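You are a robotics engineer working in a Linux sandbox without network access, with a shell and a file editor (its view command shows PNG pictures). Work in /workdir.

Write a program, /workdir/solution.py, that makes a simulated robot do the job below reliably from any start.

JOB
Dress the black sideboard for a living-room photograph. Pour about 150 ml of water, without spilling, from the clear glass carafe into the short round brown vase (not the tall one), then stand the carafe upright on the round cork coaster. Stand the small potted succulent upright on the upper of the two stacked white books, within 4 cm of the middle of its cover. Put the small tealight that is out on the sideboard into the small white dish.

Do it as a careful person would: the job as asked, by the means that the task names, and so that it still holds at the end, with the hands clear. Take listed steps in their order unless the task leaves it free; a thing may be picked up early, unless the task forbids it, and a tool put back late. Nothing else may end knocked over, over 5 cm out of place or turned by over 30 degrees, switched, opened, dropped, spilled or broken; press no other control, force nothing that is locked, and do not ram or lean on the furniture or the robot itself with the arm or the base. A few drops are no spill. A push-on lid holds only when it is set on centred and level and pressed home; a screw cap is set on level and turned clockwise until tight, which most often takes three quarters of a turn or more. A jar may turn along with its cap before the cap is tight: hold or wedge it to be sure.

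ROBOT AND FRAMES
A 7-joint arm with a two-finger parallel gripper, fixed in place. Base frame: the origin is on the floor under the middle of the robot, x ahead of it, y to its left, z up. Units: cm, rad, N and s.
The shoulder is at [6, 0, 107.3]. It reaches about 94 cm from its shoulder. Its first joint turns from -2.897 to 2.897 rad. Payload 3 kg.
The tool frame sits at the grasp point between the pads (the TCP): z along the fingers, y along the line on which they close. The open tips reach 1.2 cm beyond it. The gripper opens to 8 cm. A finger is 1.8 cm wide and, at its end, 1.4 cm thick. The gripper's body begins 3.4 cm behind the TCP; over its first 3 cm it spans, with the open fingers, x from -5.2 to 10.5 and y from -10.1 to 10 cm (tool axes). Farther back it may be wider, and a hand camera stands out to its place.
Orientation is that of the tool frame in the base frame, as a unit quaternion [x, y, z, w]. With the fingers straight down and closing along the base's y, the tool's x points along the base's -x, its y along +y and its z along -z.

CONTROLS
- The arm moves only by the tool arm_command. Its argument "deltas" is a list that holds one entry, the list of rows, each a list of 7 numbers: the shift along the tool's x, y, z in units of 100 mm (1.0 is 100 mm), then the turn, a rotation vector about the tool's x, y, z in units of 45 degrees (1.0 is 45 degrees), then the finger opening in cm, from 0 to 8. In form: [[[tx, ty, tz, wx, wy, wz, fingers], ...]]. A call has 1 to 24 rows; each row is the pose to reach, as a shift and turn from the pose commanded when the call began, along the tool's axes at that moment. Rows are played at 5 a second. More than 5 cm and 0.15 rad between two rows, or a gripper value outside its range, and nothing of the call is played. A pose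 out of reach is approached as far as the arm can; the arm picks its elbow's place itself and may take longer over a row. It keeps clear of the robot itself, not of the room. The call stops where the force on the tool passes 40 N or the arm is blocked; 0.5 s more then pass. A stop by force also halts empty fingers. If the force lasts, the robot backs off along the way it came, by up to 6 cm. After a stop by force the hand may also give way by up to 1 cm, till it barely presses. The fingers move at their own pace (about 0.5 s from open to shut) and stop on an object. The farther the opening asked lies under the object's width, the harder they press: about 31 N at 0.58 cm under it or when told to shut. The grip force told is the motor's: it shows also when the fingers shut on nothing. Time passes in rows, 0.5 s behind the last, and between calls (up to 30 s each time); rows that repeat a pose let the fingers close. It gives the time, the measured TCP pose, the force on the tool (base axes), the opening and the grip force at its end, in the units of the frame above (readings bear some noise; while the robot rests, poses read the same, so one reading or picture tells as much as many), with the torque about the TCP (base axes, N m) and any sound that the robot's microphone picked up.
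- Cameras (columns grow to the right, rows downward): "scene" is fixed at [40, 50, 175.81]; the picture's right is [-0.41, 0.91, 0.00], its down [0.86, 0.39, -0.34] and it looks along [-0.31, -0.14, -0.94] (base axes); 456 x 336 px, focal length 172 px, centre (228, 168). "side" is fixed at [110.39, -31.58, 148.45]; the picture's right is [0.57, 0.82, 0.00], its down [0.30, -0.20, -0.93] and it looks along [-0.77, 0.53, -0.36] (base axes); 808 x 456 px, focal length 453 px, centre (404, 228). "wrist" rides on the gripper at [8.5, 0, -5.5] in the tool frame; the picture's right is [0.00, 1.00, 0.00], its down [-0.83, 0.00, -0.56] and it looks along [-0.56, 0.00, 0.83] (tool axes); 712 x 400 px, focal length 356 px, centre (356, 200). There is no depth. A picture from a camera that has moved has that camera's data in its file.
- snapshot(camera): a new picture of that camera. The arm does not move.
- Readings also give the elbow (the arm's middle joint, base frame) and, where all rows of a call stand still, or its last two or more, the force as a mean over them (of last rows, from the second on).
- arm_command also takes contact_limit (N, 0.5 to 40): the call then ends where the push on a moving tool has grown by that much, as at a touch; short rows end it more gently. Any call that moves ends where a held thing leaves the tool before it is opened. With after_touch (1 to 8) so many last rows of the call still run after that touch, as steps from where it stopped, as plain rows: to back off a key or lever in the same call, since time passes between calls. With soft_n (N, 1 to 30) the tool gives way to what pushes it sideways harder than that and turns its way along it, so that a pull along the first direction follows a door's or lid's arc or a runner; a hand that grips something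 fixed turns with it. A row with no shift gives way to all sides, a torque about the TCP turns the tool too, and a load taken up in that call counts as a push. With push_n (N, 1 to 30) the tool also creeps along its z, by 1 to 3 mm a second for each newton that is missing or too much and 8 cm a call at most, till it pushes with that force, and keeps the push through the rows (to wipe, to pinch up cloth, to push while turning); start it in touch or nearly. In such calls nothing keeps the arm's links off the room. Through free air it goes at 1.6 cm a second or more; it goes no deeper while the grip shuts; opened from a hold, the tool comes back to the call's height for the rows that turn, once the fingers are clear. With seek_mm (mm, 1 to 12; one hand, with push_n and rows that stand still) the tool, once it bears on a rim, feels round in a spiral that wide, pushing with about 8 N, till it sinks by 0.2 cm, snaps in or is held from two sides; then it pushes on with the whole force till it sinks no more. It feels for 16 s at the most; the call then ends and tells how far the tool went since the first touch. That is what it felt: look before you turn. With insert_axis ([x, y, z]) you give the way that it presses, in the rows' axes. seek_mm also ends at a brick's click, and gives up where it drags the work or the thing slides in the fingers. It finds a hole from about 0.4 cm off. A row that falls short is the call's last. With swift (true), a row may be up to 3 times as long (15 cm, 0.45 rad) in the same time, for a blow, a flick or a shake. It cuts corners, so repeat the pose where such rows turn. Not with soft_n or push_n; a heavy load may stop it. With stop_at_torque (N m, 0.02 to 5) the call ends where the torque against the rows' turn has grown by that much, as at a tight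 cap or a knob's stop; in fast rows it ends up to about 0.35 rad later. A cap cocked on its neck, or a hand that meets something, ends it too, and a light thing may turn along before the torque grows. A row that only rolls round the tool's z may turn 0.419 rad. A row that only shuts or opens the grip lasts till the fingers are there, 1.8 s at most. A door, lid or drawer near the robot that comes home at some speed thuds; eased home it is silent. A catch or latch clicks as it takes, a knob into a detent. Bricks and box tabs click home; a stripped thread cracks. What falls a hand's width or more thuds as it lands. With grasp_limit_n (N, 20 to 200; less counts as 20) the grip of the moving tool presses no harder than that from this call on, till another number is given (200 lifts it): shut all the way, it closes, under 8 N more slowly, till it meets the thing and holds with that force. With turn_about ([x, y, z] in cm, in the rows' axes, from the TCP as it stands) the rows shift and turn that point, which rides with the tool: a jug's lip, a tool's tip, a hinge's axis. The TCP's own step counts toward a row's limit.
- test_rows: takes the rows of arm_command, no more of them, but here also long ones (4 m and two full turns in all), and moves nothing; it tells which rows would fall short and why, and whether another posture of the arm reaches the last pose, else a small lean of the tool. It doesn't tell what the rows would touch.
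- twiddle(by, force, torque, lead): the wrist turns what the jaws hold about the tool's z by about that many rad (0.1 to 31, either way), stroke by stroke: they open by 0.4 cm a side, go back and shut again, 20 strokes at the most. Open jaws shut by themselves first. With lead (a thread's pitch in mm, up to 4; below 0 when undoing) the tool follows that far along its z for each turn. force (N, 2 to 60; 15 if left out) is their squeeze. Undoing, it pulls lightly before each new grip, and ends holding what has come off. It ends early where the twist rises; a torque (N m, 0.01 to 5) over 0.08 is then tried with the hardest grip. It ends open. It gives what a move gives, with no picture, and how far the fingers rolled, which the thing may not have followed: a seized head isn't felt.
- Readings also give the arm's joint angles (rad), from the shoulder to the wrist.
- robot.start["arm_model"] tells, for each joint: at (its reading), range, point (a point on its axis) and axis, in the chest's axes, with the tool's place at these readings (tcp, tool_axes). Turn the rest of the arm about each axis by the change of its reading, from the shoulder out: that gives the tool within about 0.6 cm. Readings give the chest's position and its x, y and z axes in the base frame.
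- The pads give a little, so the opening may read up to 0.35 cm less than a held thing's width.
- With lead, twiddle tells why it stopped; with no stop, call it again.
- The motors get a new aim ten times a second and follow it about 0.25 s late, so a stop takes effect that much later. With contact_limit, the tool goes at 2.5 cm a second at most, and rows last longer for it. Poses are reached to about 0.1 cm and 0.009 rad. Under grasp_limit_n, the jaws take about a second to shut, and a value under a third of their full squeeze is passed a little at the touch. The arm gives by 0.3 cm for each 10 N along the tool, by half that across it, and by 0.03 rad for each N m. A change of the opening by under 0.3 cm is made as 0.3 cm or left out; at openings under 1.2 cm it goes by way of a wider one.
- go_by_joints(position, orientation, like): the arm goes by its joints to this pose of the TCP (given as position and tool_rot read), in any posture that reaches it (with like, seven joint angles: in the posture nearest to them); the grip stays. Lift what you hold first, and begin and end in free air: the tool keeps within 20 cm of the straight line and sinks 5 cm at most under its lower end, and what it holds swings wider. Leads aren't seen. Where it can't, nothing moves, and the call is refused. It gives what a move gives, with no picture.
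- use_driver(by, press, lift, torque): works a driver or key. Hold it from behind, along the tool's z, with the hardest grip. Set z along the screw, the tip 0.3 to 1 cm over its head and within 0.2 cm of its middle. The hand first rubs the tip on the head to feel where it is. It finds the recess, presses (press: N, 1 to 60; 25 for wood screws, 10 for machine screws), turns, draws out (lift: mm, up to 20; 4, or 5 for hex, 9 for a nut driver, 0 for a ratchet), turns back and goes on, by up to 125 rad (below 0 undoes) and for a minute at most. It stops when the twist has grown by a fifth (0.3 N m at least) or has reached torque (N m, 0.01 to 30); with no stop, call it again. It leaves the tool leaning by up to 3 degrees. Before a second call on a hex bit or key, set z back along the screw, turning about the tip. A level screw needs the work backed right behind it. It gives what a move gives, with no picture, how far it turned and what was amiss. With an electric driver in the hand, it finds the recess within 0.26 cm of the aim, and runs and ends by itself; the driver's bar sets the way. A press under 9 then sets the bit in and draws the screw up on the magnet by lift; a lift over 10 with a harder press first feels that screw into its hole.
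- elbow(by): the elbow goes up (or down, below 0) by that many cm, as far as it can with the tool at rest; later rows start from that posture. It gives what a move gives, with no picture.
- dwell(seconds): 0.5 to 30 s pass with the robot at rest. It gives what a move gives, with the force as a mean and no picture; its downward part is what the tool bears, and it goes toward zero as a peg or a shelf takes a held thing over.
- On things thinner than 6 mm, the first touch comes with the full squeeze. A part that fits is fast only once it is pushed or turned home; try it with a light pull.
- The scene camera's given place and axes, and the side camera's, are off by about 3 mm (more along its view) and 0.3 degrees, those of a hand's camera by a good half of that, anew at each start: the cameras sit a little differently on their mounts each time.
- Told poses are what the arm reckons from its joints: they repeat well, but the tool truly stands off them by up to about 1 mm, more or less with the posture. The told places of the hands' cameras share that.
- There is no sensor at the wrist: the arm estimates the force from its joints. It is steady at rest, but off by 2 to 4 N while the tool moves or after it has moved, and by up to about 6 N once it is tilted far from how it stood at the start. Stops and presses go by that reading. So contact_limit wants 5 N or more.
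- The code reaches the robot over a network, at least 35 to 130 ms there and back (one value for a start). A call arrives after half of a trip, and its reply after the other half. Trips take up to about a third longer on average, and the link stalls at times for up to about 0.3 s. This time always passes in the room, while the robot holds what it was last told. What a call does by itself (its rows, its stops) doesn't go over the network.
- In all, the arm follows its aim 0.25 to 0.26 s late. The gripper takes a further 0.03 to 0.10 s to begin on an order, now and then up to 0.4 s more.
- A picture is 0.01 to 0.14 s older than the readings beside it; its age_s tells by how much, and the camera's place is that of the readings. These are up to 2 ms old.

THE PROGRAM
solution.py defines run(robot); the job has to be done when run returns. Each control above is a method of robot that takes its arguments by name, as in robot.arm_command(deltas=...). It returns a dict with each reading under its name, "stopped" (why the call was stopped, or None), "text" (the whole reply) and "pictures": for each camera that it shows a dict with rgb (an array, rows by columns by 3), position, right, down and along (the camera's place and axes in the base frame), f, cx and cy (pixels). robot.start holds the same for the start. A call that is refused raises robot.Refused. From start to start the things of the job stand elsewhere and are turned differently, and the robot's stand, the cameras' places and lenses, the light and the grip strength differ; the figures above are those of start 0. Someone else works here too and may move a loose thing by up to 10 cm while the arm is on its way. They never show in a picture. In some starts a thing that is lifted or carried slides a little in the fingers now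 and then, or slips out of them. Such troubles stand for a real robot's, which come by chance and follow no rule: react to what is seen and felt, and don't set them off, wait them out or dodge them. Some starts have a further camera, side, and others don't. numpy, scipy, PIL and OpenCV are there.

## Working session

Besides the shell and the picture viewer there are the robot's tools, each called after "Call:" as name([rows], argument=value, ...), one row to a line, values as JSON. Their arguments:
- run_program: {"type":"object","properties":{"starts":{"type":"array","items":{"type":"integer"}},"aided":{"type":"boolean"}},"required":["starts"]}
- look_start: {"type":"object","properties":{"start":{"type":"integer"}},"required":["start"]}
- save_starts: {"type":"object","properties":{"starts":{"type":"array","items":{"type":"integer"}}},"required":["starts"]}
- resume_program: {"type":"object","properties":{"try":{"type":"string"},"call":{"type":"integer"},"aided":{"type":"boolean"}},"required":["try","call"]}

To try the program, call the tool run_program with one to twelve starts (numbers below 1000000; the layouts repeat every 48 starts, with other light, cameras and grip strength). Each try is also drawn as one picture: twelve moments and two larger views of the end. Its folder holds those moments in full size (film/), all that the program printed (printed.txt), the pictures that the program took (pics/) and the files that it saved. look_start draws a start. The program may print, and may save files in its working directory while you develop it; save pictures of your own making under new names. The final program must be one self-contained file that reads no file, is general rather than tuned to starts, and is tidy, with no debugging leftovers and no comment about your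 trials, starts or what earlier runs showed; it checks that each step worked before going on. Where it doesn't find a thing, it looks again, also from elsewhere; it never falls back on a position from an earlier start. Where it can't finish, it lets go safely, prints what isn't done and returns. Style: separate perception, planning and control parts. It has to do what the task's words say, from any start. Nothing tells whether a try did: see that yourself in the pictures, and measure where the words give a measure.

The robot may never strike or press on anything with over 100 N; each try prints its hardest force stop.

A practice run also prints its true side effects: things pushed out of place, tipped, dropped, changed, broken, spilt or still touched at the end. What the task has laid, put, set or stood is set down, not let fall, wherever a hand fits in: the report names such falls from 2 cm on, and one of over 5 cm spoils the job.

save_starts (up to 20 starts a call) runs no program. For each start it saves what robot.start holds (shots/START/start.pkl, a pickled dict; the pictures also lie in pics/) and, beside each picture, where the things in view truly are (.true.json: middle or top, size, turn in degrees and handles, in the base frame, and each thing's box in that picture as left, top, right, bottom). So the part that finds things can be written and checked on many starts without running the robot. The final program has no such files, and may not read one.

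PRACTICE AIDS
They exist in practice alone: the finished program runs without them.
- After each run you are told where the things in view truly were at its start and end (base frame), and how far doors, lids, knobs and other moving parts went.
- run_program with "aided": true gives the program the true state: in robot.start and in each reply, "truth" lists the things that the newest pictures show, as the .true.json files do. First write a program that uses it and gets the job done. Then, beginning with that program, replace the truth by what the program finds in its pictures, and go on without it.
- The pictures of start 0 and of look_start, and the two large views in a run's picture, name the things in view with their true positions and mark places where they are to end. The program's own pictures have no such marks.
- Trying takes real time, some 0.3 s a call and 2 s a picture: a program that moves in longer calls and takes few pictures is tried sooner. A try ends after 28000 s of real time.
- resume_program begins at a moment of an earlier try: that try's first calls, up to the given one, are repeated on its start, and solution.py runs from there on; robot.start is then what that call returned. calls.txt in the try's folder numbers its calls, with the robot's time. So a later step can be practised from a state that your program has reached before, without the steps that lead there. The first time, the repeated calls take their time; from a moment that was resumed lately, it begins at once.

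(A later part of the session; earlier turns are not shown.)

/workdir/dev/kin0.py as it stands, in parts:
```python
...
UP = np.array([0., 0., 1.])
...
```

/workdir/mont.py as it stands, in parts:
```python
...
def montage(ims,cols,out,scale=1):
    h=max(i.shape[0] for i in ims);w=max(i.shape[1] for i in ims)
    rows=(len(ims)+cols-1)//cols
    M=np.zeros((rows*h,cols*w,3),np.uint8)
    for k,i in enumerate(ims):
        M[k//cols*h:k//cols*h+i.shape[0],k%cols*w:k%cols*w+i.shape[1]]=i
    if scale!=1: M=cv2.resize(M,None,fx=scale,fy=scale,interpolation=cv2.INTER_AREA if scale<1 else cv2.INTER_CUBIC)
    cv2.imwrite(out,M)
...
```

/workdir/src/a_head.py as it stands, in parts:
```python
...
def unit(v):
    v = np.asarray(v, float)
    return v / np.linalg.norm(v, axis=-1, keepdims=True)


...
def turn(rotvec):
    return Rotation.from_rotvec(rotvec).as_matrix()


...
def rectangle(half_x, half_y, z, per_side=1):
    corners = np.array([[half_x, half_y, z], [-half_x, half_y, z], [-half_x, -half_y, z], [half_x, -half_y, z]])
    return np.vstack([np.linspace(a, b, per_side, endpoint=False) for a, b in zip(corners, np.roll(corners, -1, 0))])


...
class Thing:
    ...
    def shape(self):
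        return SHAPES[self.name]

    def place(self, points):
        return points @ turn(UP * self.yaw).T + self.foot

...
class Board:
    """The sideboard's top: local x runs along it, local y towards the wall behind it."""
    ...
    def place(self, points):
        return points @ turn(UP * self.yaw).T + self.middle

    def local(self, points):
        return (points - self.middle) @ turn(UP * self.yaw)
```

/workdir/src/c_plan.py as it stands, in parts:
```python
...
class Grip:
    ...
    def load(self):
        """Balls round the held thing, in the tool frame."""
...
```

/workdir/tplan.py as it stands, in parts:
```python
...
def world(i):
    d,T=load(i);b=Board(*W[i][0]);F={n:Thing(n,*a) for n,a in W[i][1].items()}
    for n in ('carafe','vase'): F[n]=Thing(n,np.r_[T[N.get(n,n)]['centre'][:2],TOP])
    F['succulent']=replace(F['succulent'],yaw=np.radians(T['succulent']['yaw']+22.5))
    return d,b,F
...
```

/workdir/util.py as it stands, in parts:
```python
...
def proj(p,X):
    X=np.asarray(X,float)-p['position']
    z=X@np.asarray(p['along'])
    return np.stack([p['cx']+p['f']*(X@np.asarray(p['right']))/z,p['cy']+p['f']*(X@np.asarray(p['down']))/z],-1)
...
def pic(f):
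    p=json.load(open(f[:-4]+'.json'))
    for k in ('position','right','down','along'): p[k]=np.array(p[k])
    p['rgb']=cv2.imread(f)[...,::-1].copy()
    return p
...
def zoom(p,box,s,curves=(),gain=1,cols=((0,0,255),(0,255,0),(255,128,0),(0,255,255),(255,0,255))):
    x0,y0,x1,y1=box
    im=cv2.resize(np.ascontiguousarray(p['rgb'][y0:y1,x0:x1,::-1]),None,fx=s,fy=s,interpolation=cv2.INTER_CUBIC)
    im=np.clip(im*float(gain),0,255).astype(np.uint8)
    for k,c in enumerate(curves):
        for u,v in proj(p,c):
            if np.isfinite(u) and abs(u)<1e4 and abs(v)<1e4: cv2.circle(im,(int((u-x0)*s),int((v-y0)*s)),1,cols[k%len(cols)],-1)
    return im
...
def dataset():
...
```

View /workdir/v/a.png

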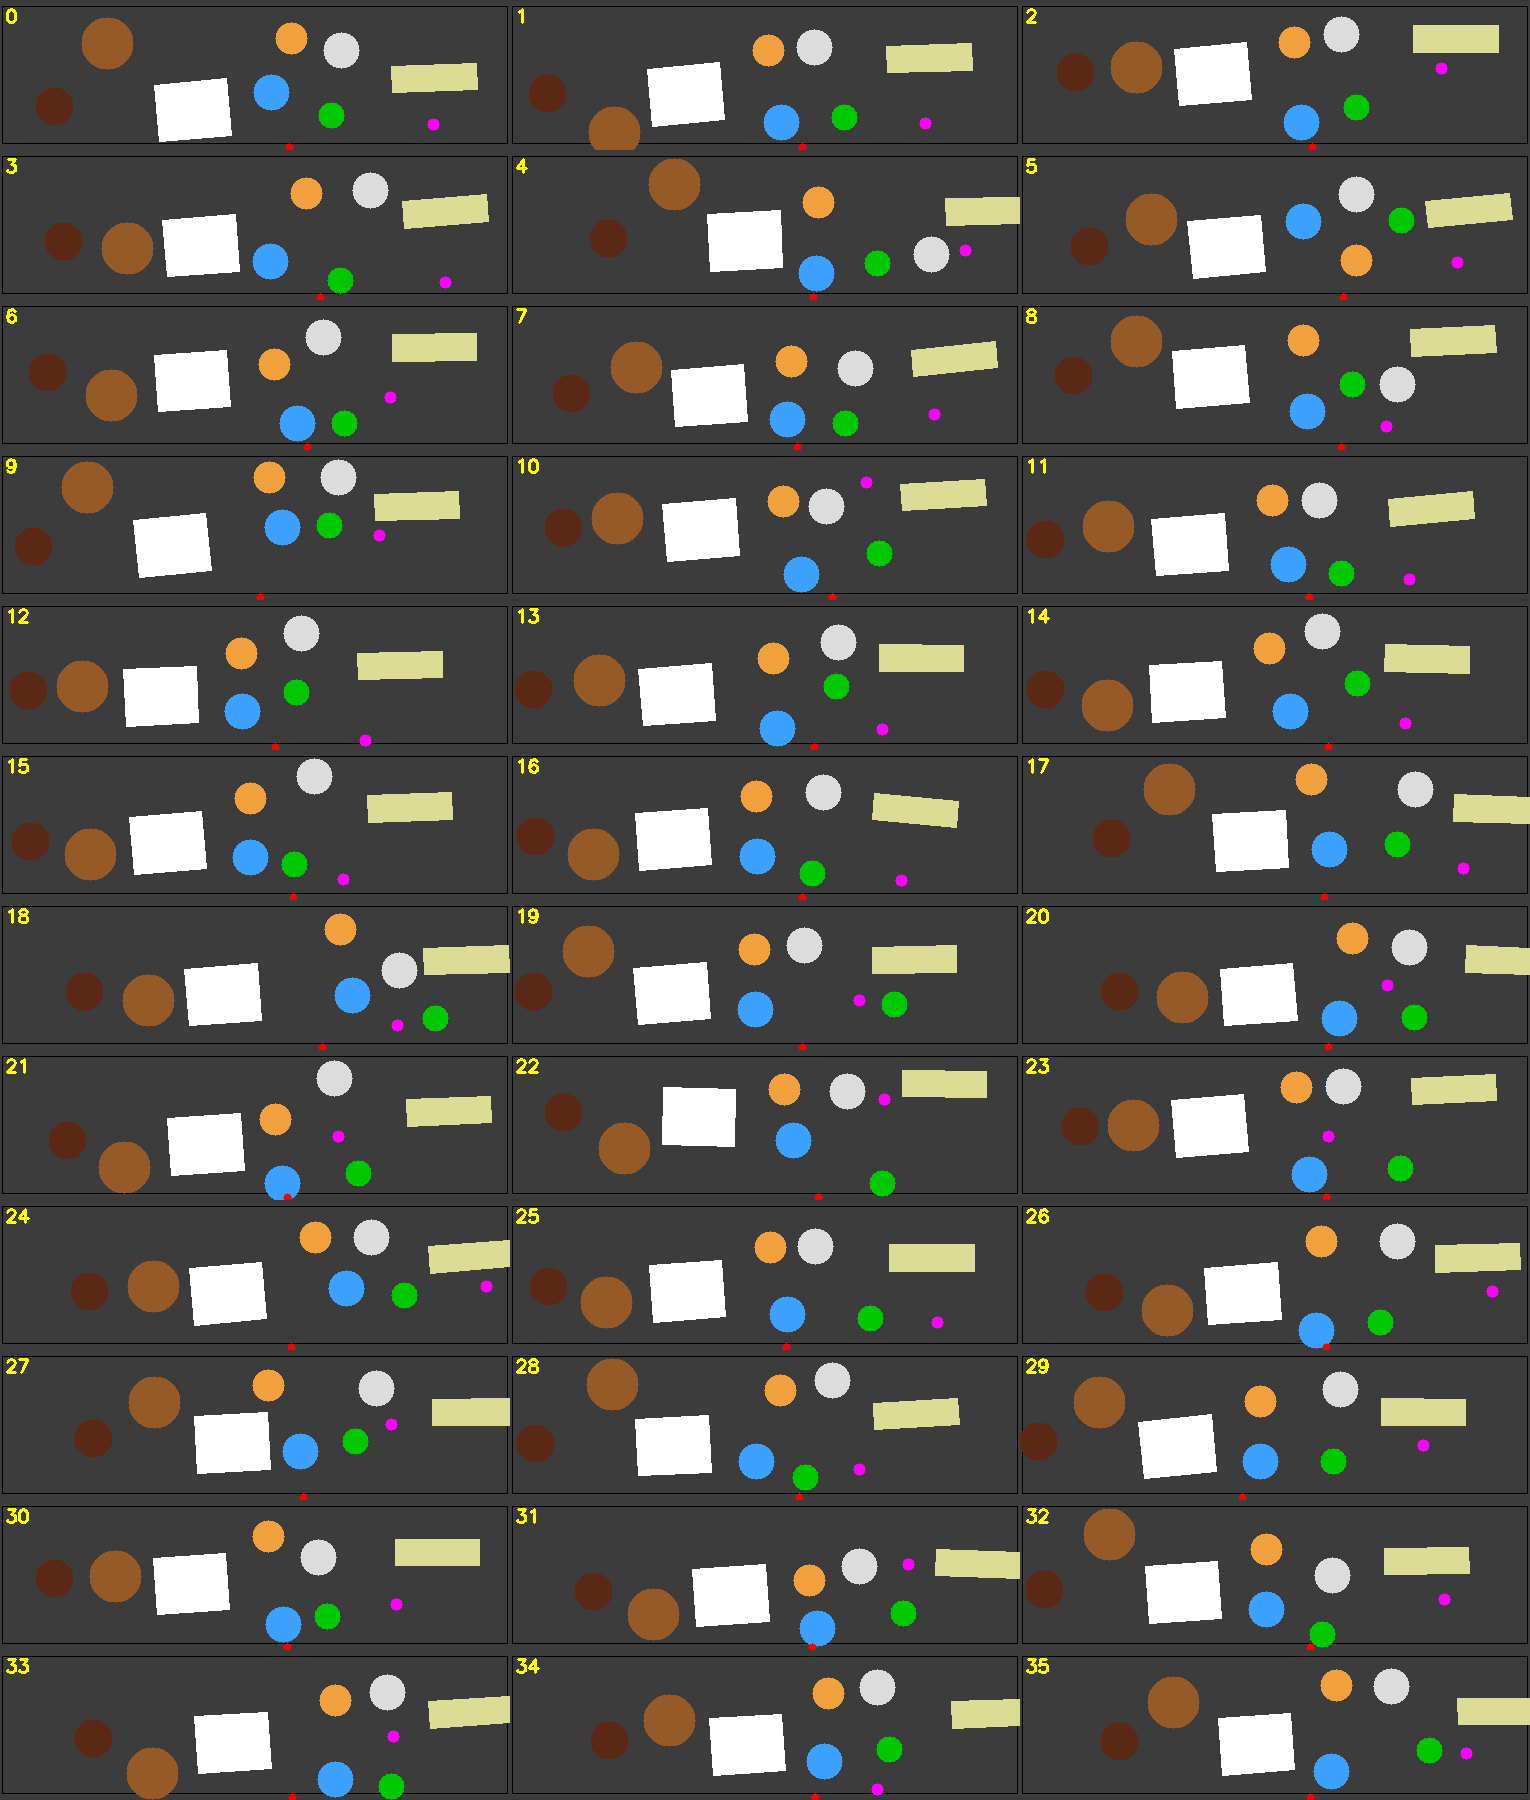

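View /workdir/v/b.jpg

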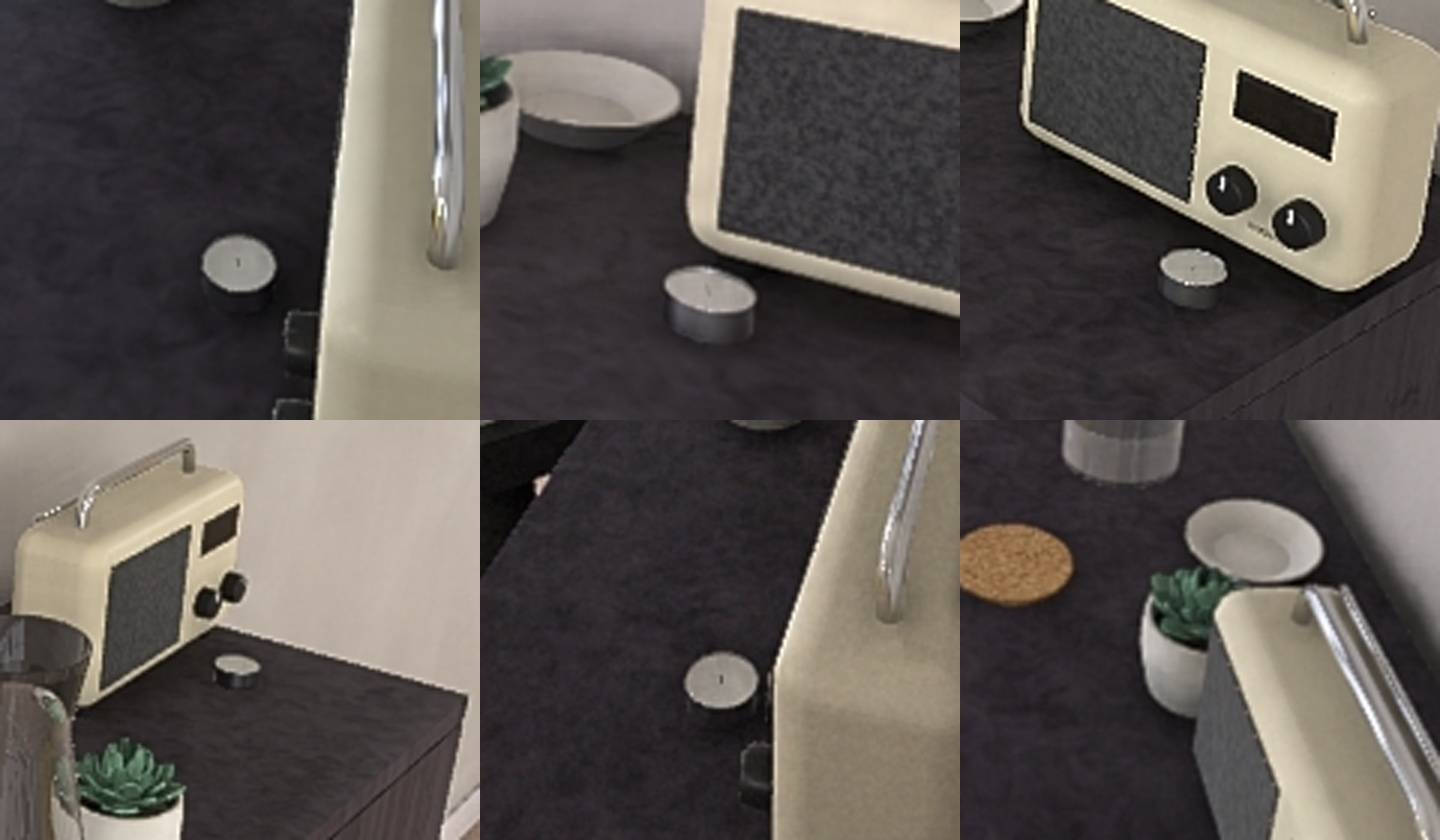

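```bash
cd /workdir && cat > t4.py <<'E'
from tplan import *
L=[]
for i in range(36):
    d,T=load(i);R=Rotation.from_quat(d['tool_rot']).as_matrix();p0=np.array(d['position'])
    for c in ('side','scene'):
        if c not in d['pictures']: continue
        p=d['pictures'][c];m=p0+R@[0,0,-7];v=unit(m-p['position'])@R;uv=proj(p,m);h,w=p['rgb'].shape[:2]
        if 20<uv[0]<w-20 and 20<uv[1]<h-20: L.append((abs(v[1]),i,c,v,p['f']/np.linalg.norm(m-p['position'])))
L.sort(key=lambda x:-x[0]);ims=[]
for a,i,c,v,sc in L[:4]+sorted(L,key=lambda x:-x[3][0])[:1]+sorted(L,key=lambda x:x[3][0])[:1]:
    print(i,c,v*10,sc)
    d,T=load(i);R=Rotation.from_quat(d['tool_rot']).as_matrix();p0=np.array(d['position']);p=d['pictures'][c];s=20
    x,z=np.meshgrid(np.arange(-13*s,13*s)/s,np.arange(-22*s,3*s)/s)
    X=p0+(np.stack([x,0*x,z],-1) if a>0.7 else np.stack([0*x,x,z],-1))@R.T
    q=proj(p,X).astype(np.float32)-.5
    im=cv2.remap(np.ascontiguousarray(p['rgb'][...,::-1]),q[...,0],q[...,1],cv2.INTER_CUBIC)
    for u in range(-13,13):
        for w in range(-22,3): cv2.circle(im,((u+13)*s,(w+22)*s),1 if u%5 or w%5 else 3,(0,0,255),-1)
    ims.append(im)
montage(ims,3,'v/a.jpg')
ims=[]
for r in ('101','106','120','131'):
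    d,b,F=world(int(r)%48);t=F['radio']
    P=[pic(f) for f in sorted(glob.glob(f'runs/009_start{r}/pics/*.png'))]
    for p in (P[1],P[-6] ):
        u,v=np.int32(proj(p,t.foot+9*UP));h,w=p['rgb'].shape[:2];u=np.clip(u,130,w-130);v=np.clip(v,100,h-100)
        ims.append(zoom(p,(u-130,v-100,u+130,v+100),1.8,[t.place(rectangle(13,4.2,z,30)) for z in (0,15.5)]+[t.place(rectangle(9,0,19.2,20))]))
montage(ims,4,'v/b.jpg')
E
python3 t4.py
```

```text
14 side [-0.4  9.9  1. ] 7.632515999869597
10 side [1.4 9.9 0.4] 7.826212505699733
16 side [-2.3  9.7  0.5] 4.016541461753366
24 side [2.6 9.6 0.8] 5.2119387753182655
2 side [8.7 4.8 0.5] 3.1765005714607586
32 side [-7.1 -7.1  0.1] 6.720139161460876
```

View /workdir/v/a.jpg

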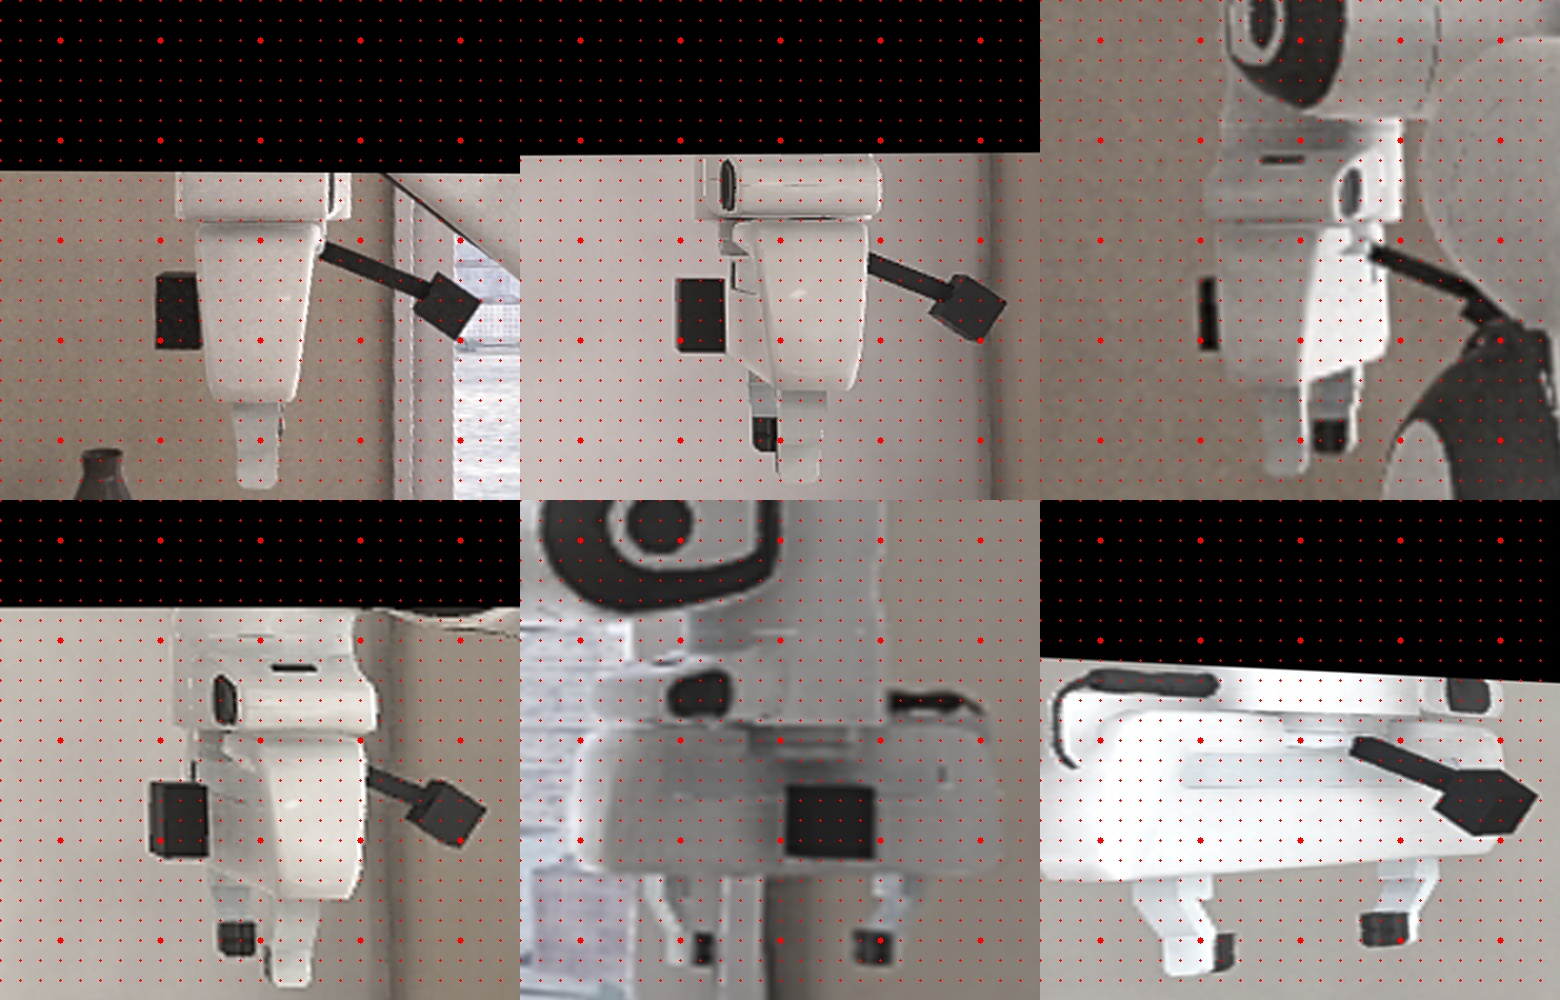

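View /workdir/v/b.jpg

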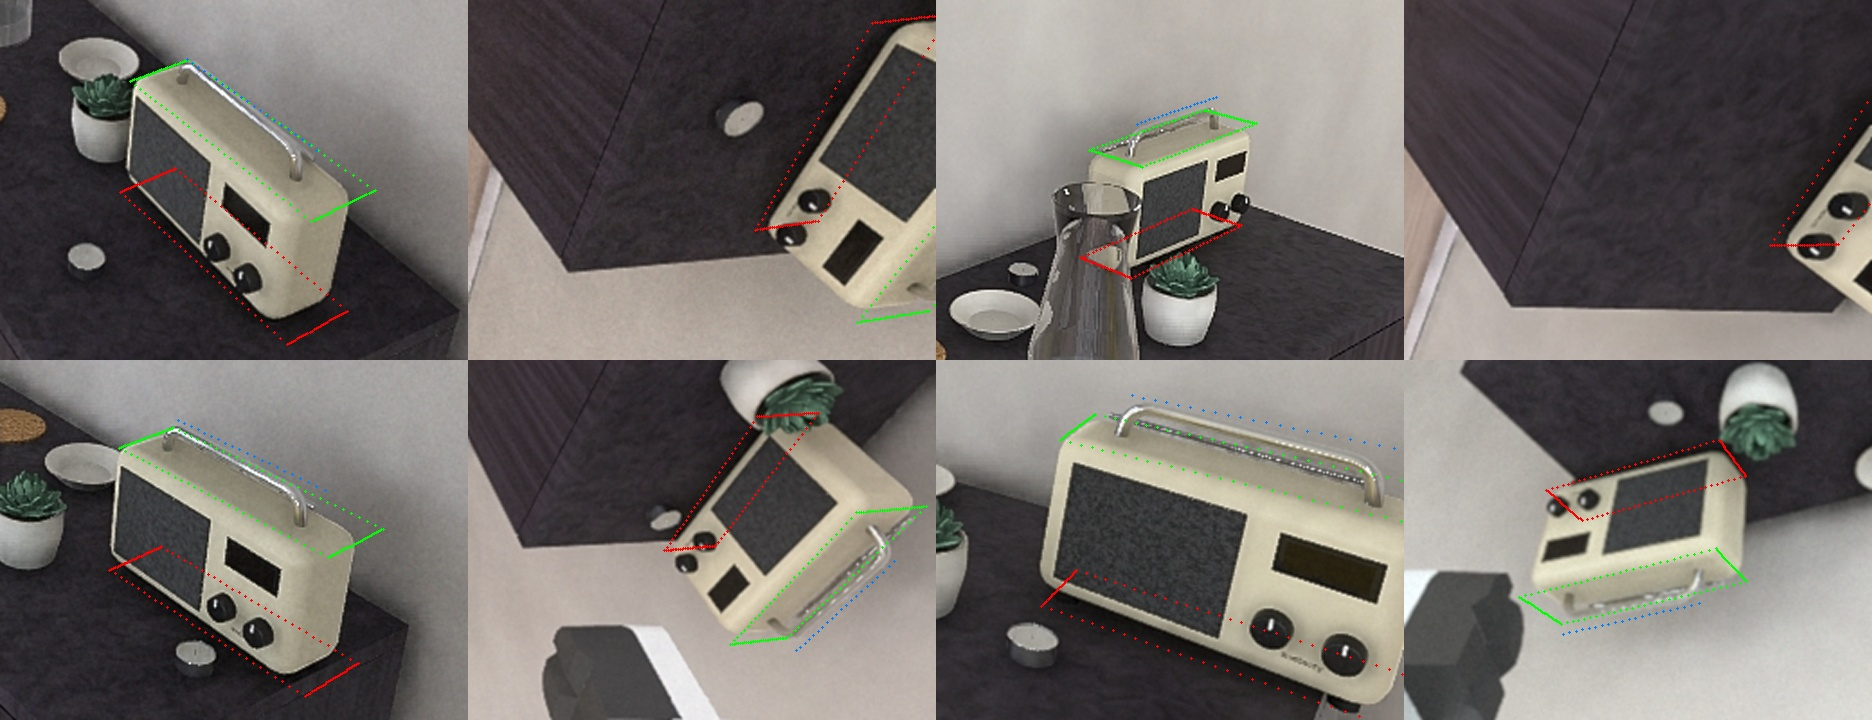

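```bash
cd /workdir && python3 - <<'E'
from tplan import *
for i,P,T in dataset():
    for n in ('radio','tall vase'):
        if n in T:
            d,b,F=world(i%48);t=F[n];print(i,n,T[n]['centre'],T[n]['size'],T[n]['yaw'],T[n].get('handles'),'mine',t.foot,np.degrees(t.yaw).round(1), (np.array(T[n]['centre'])-t.foot)@turn(UP*t.yaw))
p=pic('runs/009_start131/pics/000_side.png');q=pic('runs/009_start120/pics/000_side.png')
montage([p['rgb'][...,::-1],q['rgb'][...,::-1]],1,'v/a.jpg',1.6)
E
```

```text
28 radio [69.9, 13.8, 107.8] [26.0, 8.6, 19.2] -45.0 [[69.9, 13.8, 116.6]] mine [70.2 13.5 98.2] -42.2 [-0.4  0.   9.6]
101 radio [75.4, 15.4, 107.8] [26.0, 8.6, 19.2] -45.0 [[75.4, 15.4, 116.6]] mine [76.2 15.3 98.2] -40.5 [-0.7 -0.4  9.6]
104 radio [76.2, 22.4, 107.8] [26.0, 8.6, 19.2] -45.0 [[76.2, 22.4, 116.6]] mine [77.2 22.6 98.2] -42.9 [-0.6 -0.8  9.6]
106 radio [78.5, 24.7, 107.8] [26.0, 8.6, 19.2] -45.0 [[78.5, 24.7, 116.6]] mine [79.2 24.8 98.2] -42.2 [-0.5 -0.6  9.6]
111 radio [69.2, -35.6, 107.8] [26.0, 8.6, 19.2] -90.0 [[69.2, -35.6, 116.6]] mine [ 69.7 -36.1  98.2] -88.8 [-0.5 -0.5  9.6]
114 radio [82.6, 15.3, 107.8] [26.0, 8.6, 19.2] -45.0 [[82.6, 15.3, 116.6]] mine [83.6 15.5 98.2] -43.4 [-0.7 -0.8  9.6]
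114 tall vase [-4.5, 90.8, 110.2] [12.4, 12.1, 24.0] 45.0 None mine [-4.7 91.  98.2] 0.0 [ 0.2 -0.2 12. ]
115 radio [64.2, -34.1, 107.8] [26.0, 8.6, 19.2] -90.0 [[64.2, -34.1, 116.6]] mine [ 64.7 -34.5  98.2] -89.6 [-0.4 -0.5  9.6]
117 radio [78.9, 4.8, 107.8] [26.0, 8.6, 19.2] -45.0 [[78.9, 4.8, 116.6]] mine [80.1  4.9 98.2] -42.5 [-0.8 -0.9  9.6]
128 radio [64.2, -34.7, 107.8] [26.0, 8.6, 19.2] -90.0 [[64.2, -34.7, 116.6]] mine [ 64.6 -35.3  98.2] -89.1 [-0.6 -0.4  9.6]
131 radio [64.2, -57.2, 107.3] [26.0, 8.6, 19.2] -90.0 [[64.2, -57.7, 116.1]] mine [ 64.3 -57.6  98.2] -90.2 [-0.4 -0.1  9.1]
96 radio [76.1, 8.2, 107.8] [26.0, 8.6, 19.2] -45.0 [[76.1, 8.2, 116.6]] mine [76.4  8.4 98.2] -42.8 [-0.1 -0.4  9.6]
97 radio [59.2, -38.3, 107.8] [26.0, 8.6, 19.2] -90.0 [[59.2, -38.3, 116.6]] mine [ 60.1 -39.   98.2] -89.0 [-0.8 -0.9  9.6]
```

View /workdir/v/a.jpg

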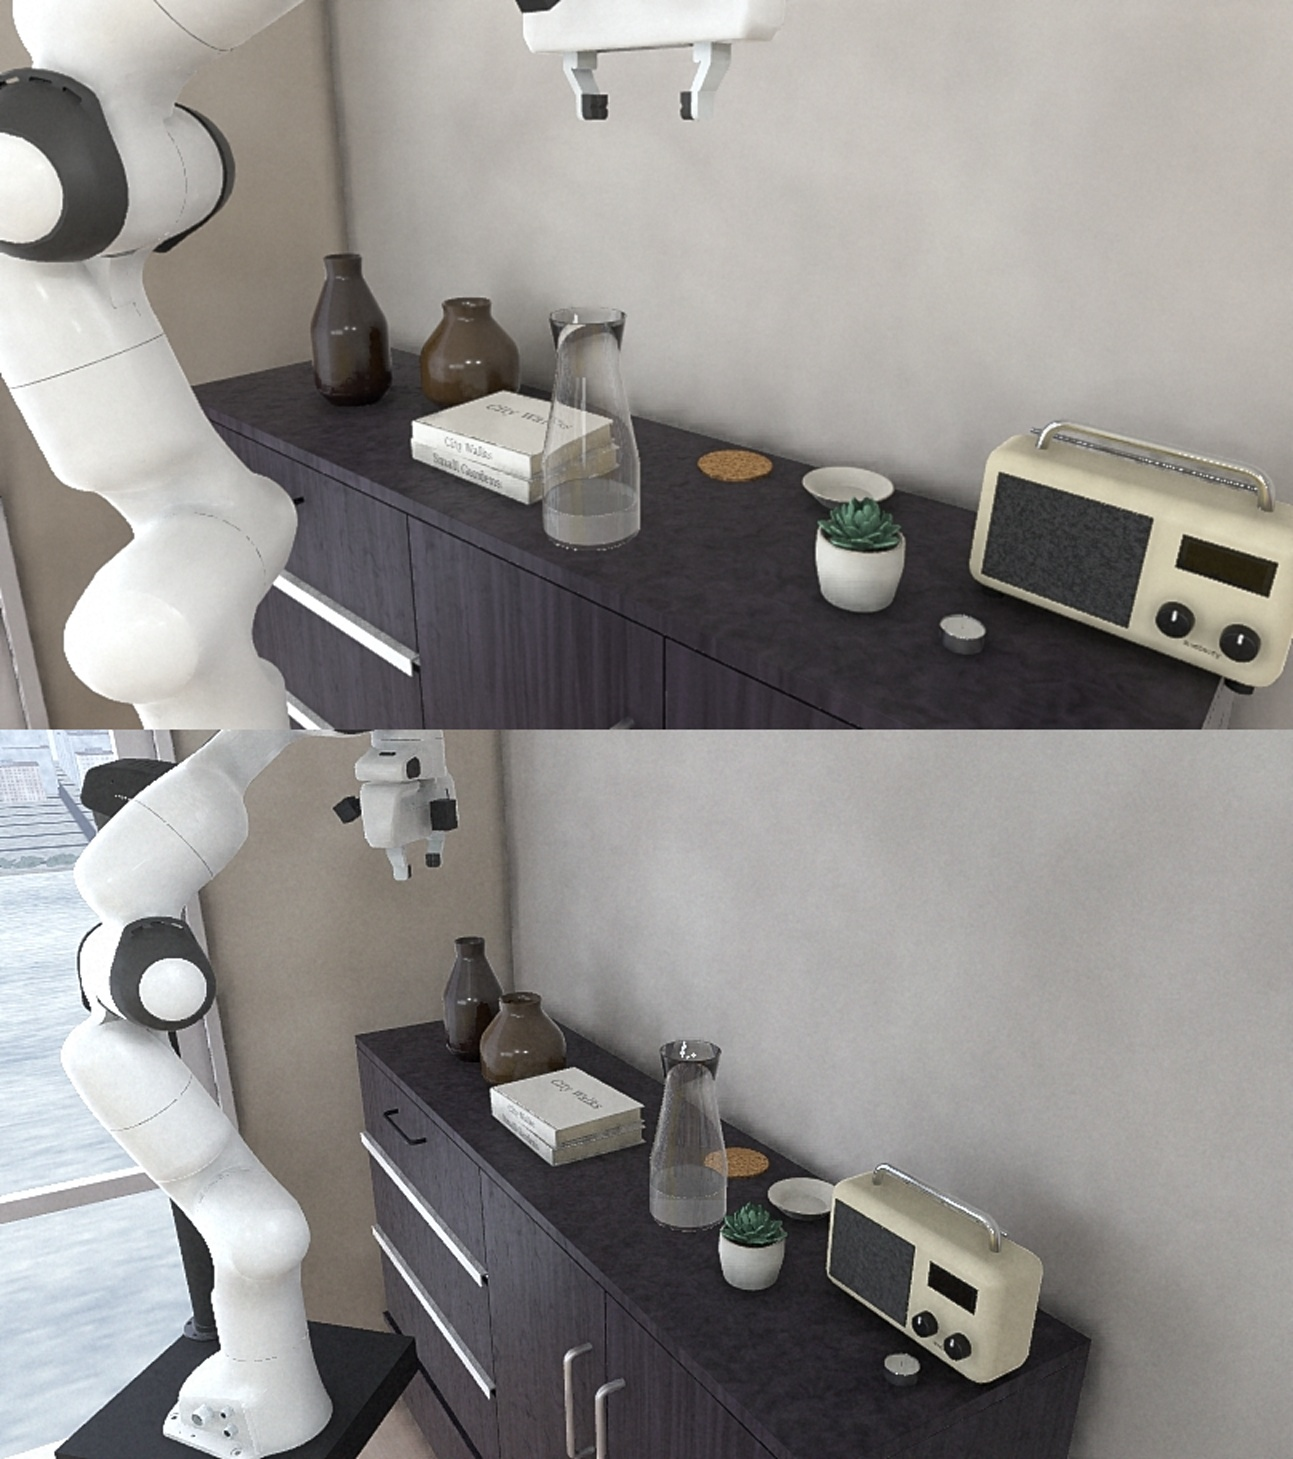

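```bash
cd /workdir && cat > t5.py <<'E'
from tplan import *
ims=[];D=dataset()
for i,P,T in D:
    if 'radio' in T and i not in (131,28) and len(ims)<9:
        t=Thing('radio',np.r_[T['radio']['centre'][:2],TOP],np.radians(T['radio']['yaw']))
        for p in P:
            e=(p['position']-t.foot)@turn(UP*t.yaw);uv=proj(p,t.foot+9*UP);h,w=p['rgb'].shape[:2]
            if p['cam']=='wrist' and e[1]<-25 and 90<uv[0]<w-150 and 60<uv[1]<h-60:
                s=16;x,z=np.meshgrid(np.arange(-16*s,16*s)/s,np.arange(24*s,-2*s,-1)/s)
                q=proj(p,t.place(np.stack([x,0*x-4.3,z],-1))).astype(np.float32)-.5
                im=cv2.remap(np.ascontiguousarray(p['rgb'][...,::-1]),q[...,0],q[...,1],cv2.INTER_CUBIC)
                for u in range(-16,16):
                    for w in range(-2,24): cv2.circle(im,((u+16)*s,(24-w)*s),1 if u%5 or w%5 else 3,(0,0,255),-1)
                cv2.putText(im,f'{i} {e}',(5,20),0,.6,(255,0,0),2);ims.append(im);break
montage(ims,3,'v/a.jpg')
# wall corner and foot of the wall, drawn in board coordinates
ims=[]
for i,P,T in D:
    if i in (96,97,101,106,111,115,120,128,131):
        d,b,F=world(i%48);b=Board(b.middle,np.radians(round(np.degrees(b.yaw)/45)*45))
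        p=[p for p in P if p['cam']=='side']
        if not p: continue
        p=p[0];e=b.local(p['position'])
        s=8;y,z=np.meshgrid(np.arange(5*s,50*s)/s,np.arange(45*s,-5*s,-1)/s)
        q=proj(p,b.place(np.stack([0*y-90,y,z],-1))).astype(np.float32)-.5
        im=cv2.remap(np.ascontiguousarray(p['rgb'][...,::-1]),q[...,0],q[...,1],cv2.INTER_CUBIC)
        for u in range(5,50): cv2.circle(im,((u-5)*s,100),1 if u%5 else 3,(0,0,255),-1)
        cv2.putText(im,f'{i} {e}',(5,20),0,.6,(255,0,0),2);ims.append(im)
        g=im[40:90].astype(float).mean(0);c=np.log(g[:,2]/g[:,0]);k=np.argmin(np.gradient(cv2.GaussianBlur(c[None],(0,0),3)[0]));print(i,e,5+k/s)
montage(ims,5,'v/b.jpg')
E
python3 t5.py
```

```text
101 [122.4 -59.   79.1] 21.25
106 [-67.3 -79.2  64.9] 5.0
111 [-78.4 -79.3  55.2] 5.0
115 [91.  -0.4 57.4] 21.25
120 [132.2 -75.8  71.5] 22.25
128 [ 93.2 -60.7  54.8] 5.75
131 [ 81.9 -80.2  45.7] 21.875
96 [101.1 -10.8  68.1] 21.75
97 [-70.  -83.1  61.5] 5.0/workdir/t5.py:29: RuntimeWarning: invalid value encountered in divide
  g=im[40:90].astype(float).mean(0);c=np.log(g[:,2]/g[:,0]);k=np.argmin(np.gradient(cv2.GaussianBlur(c[None],(0,0),3)[0]));print(i,e,5+k/s)
```

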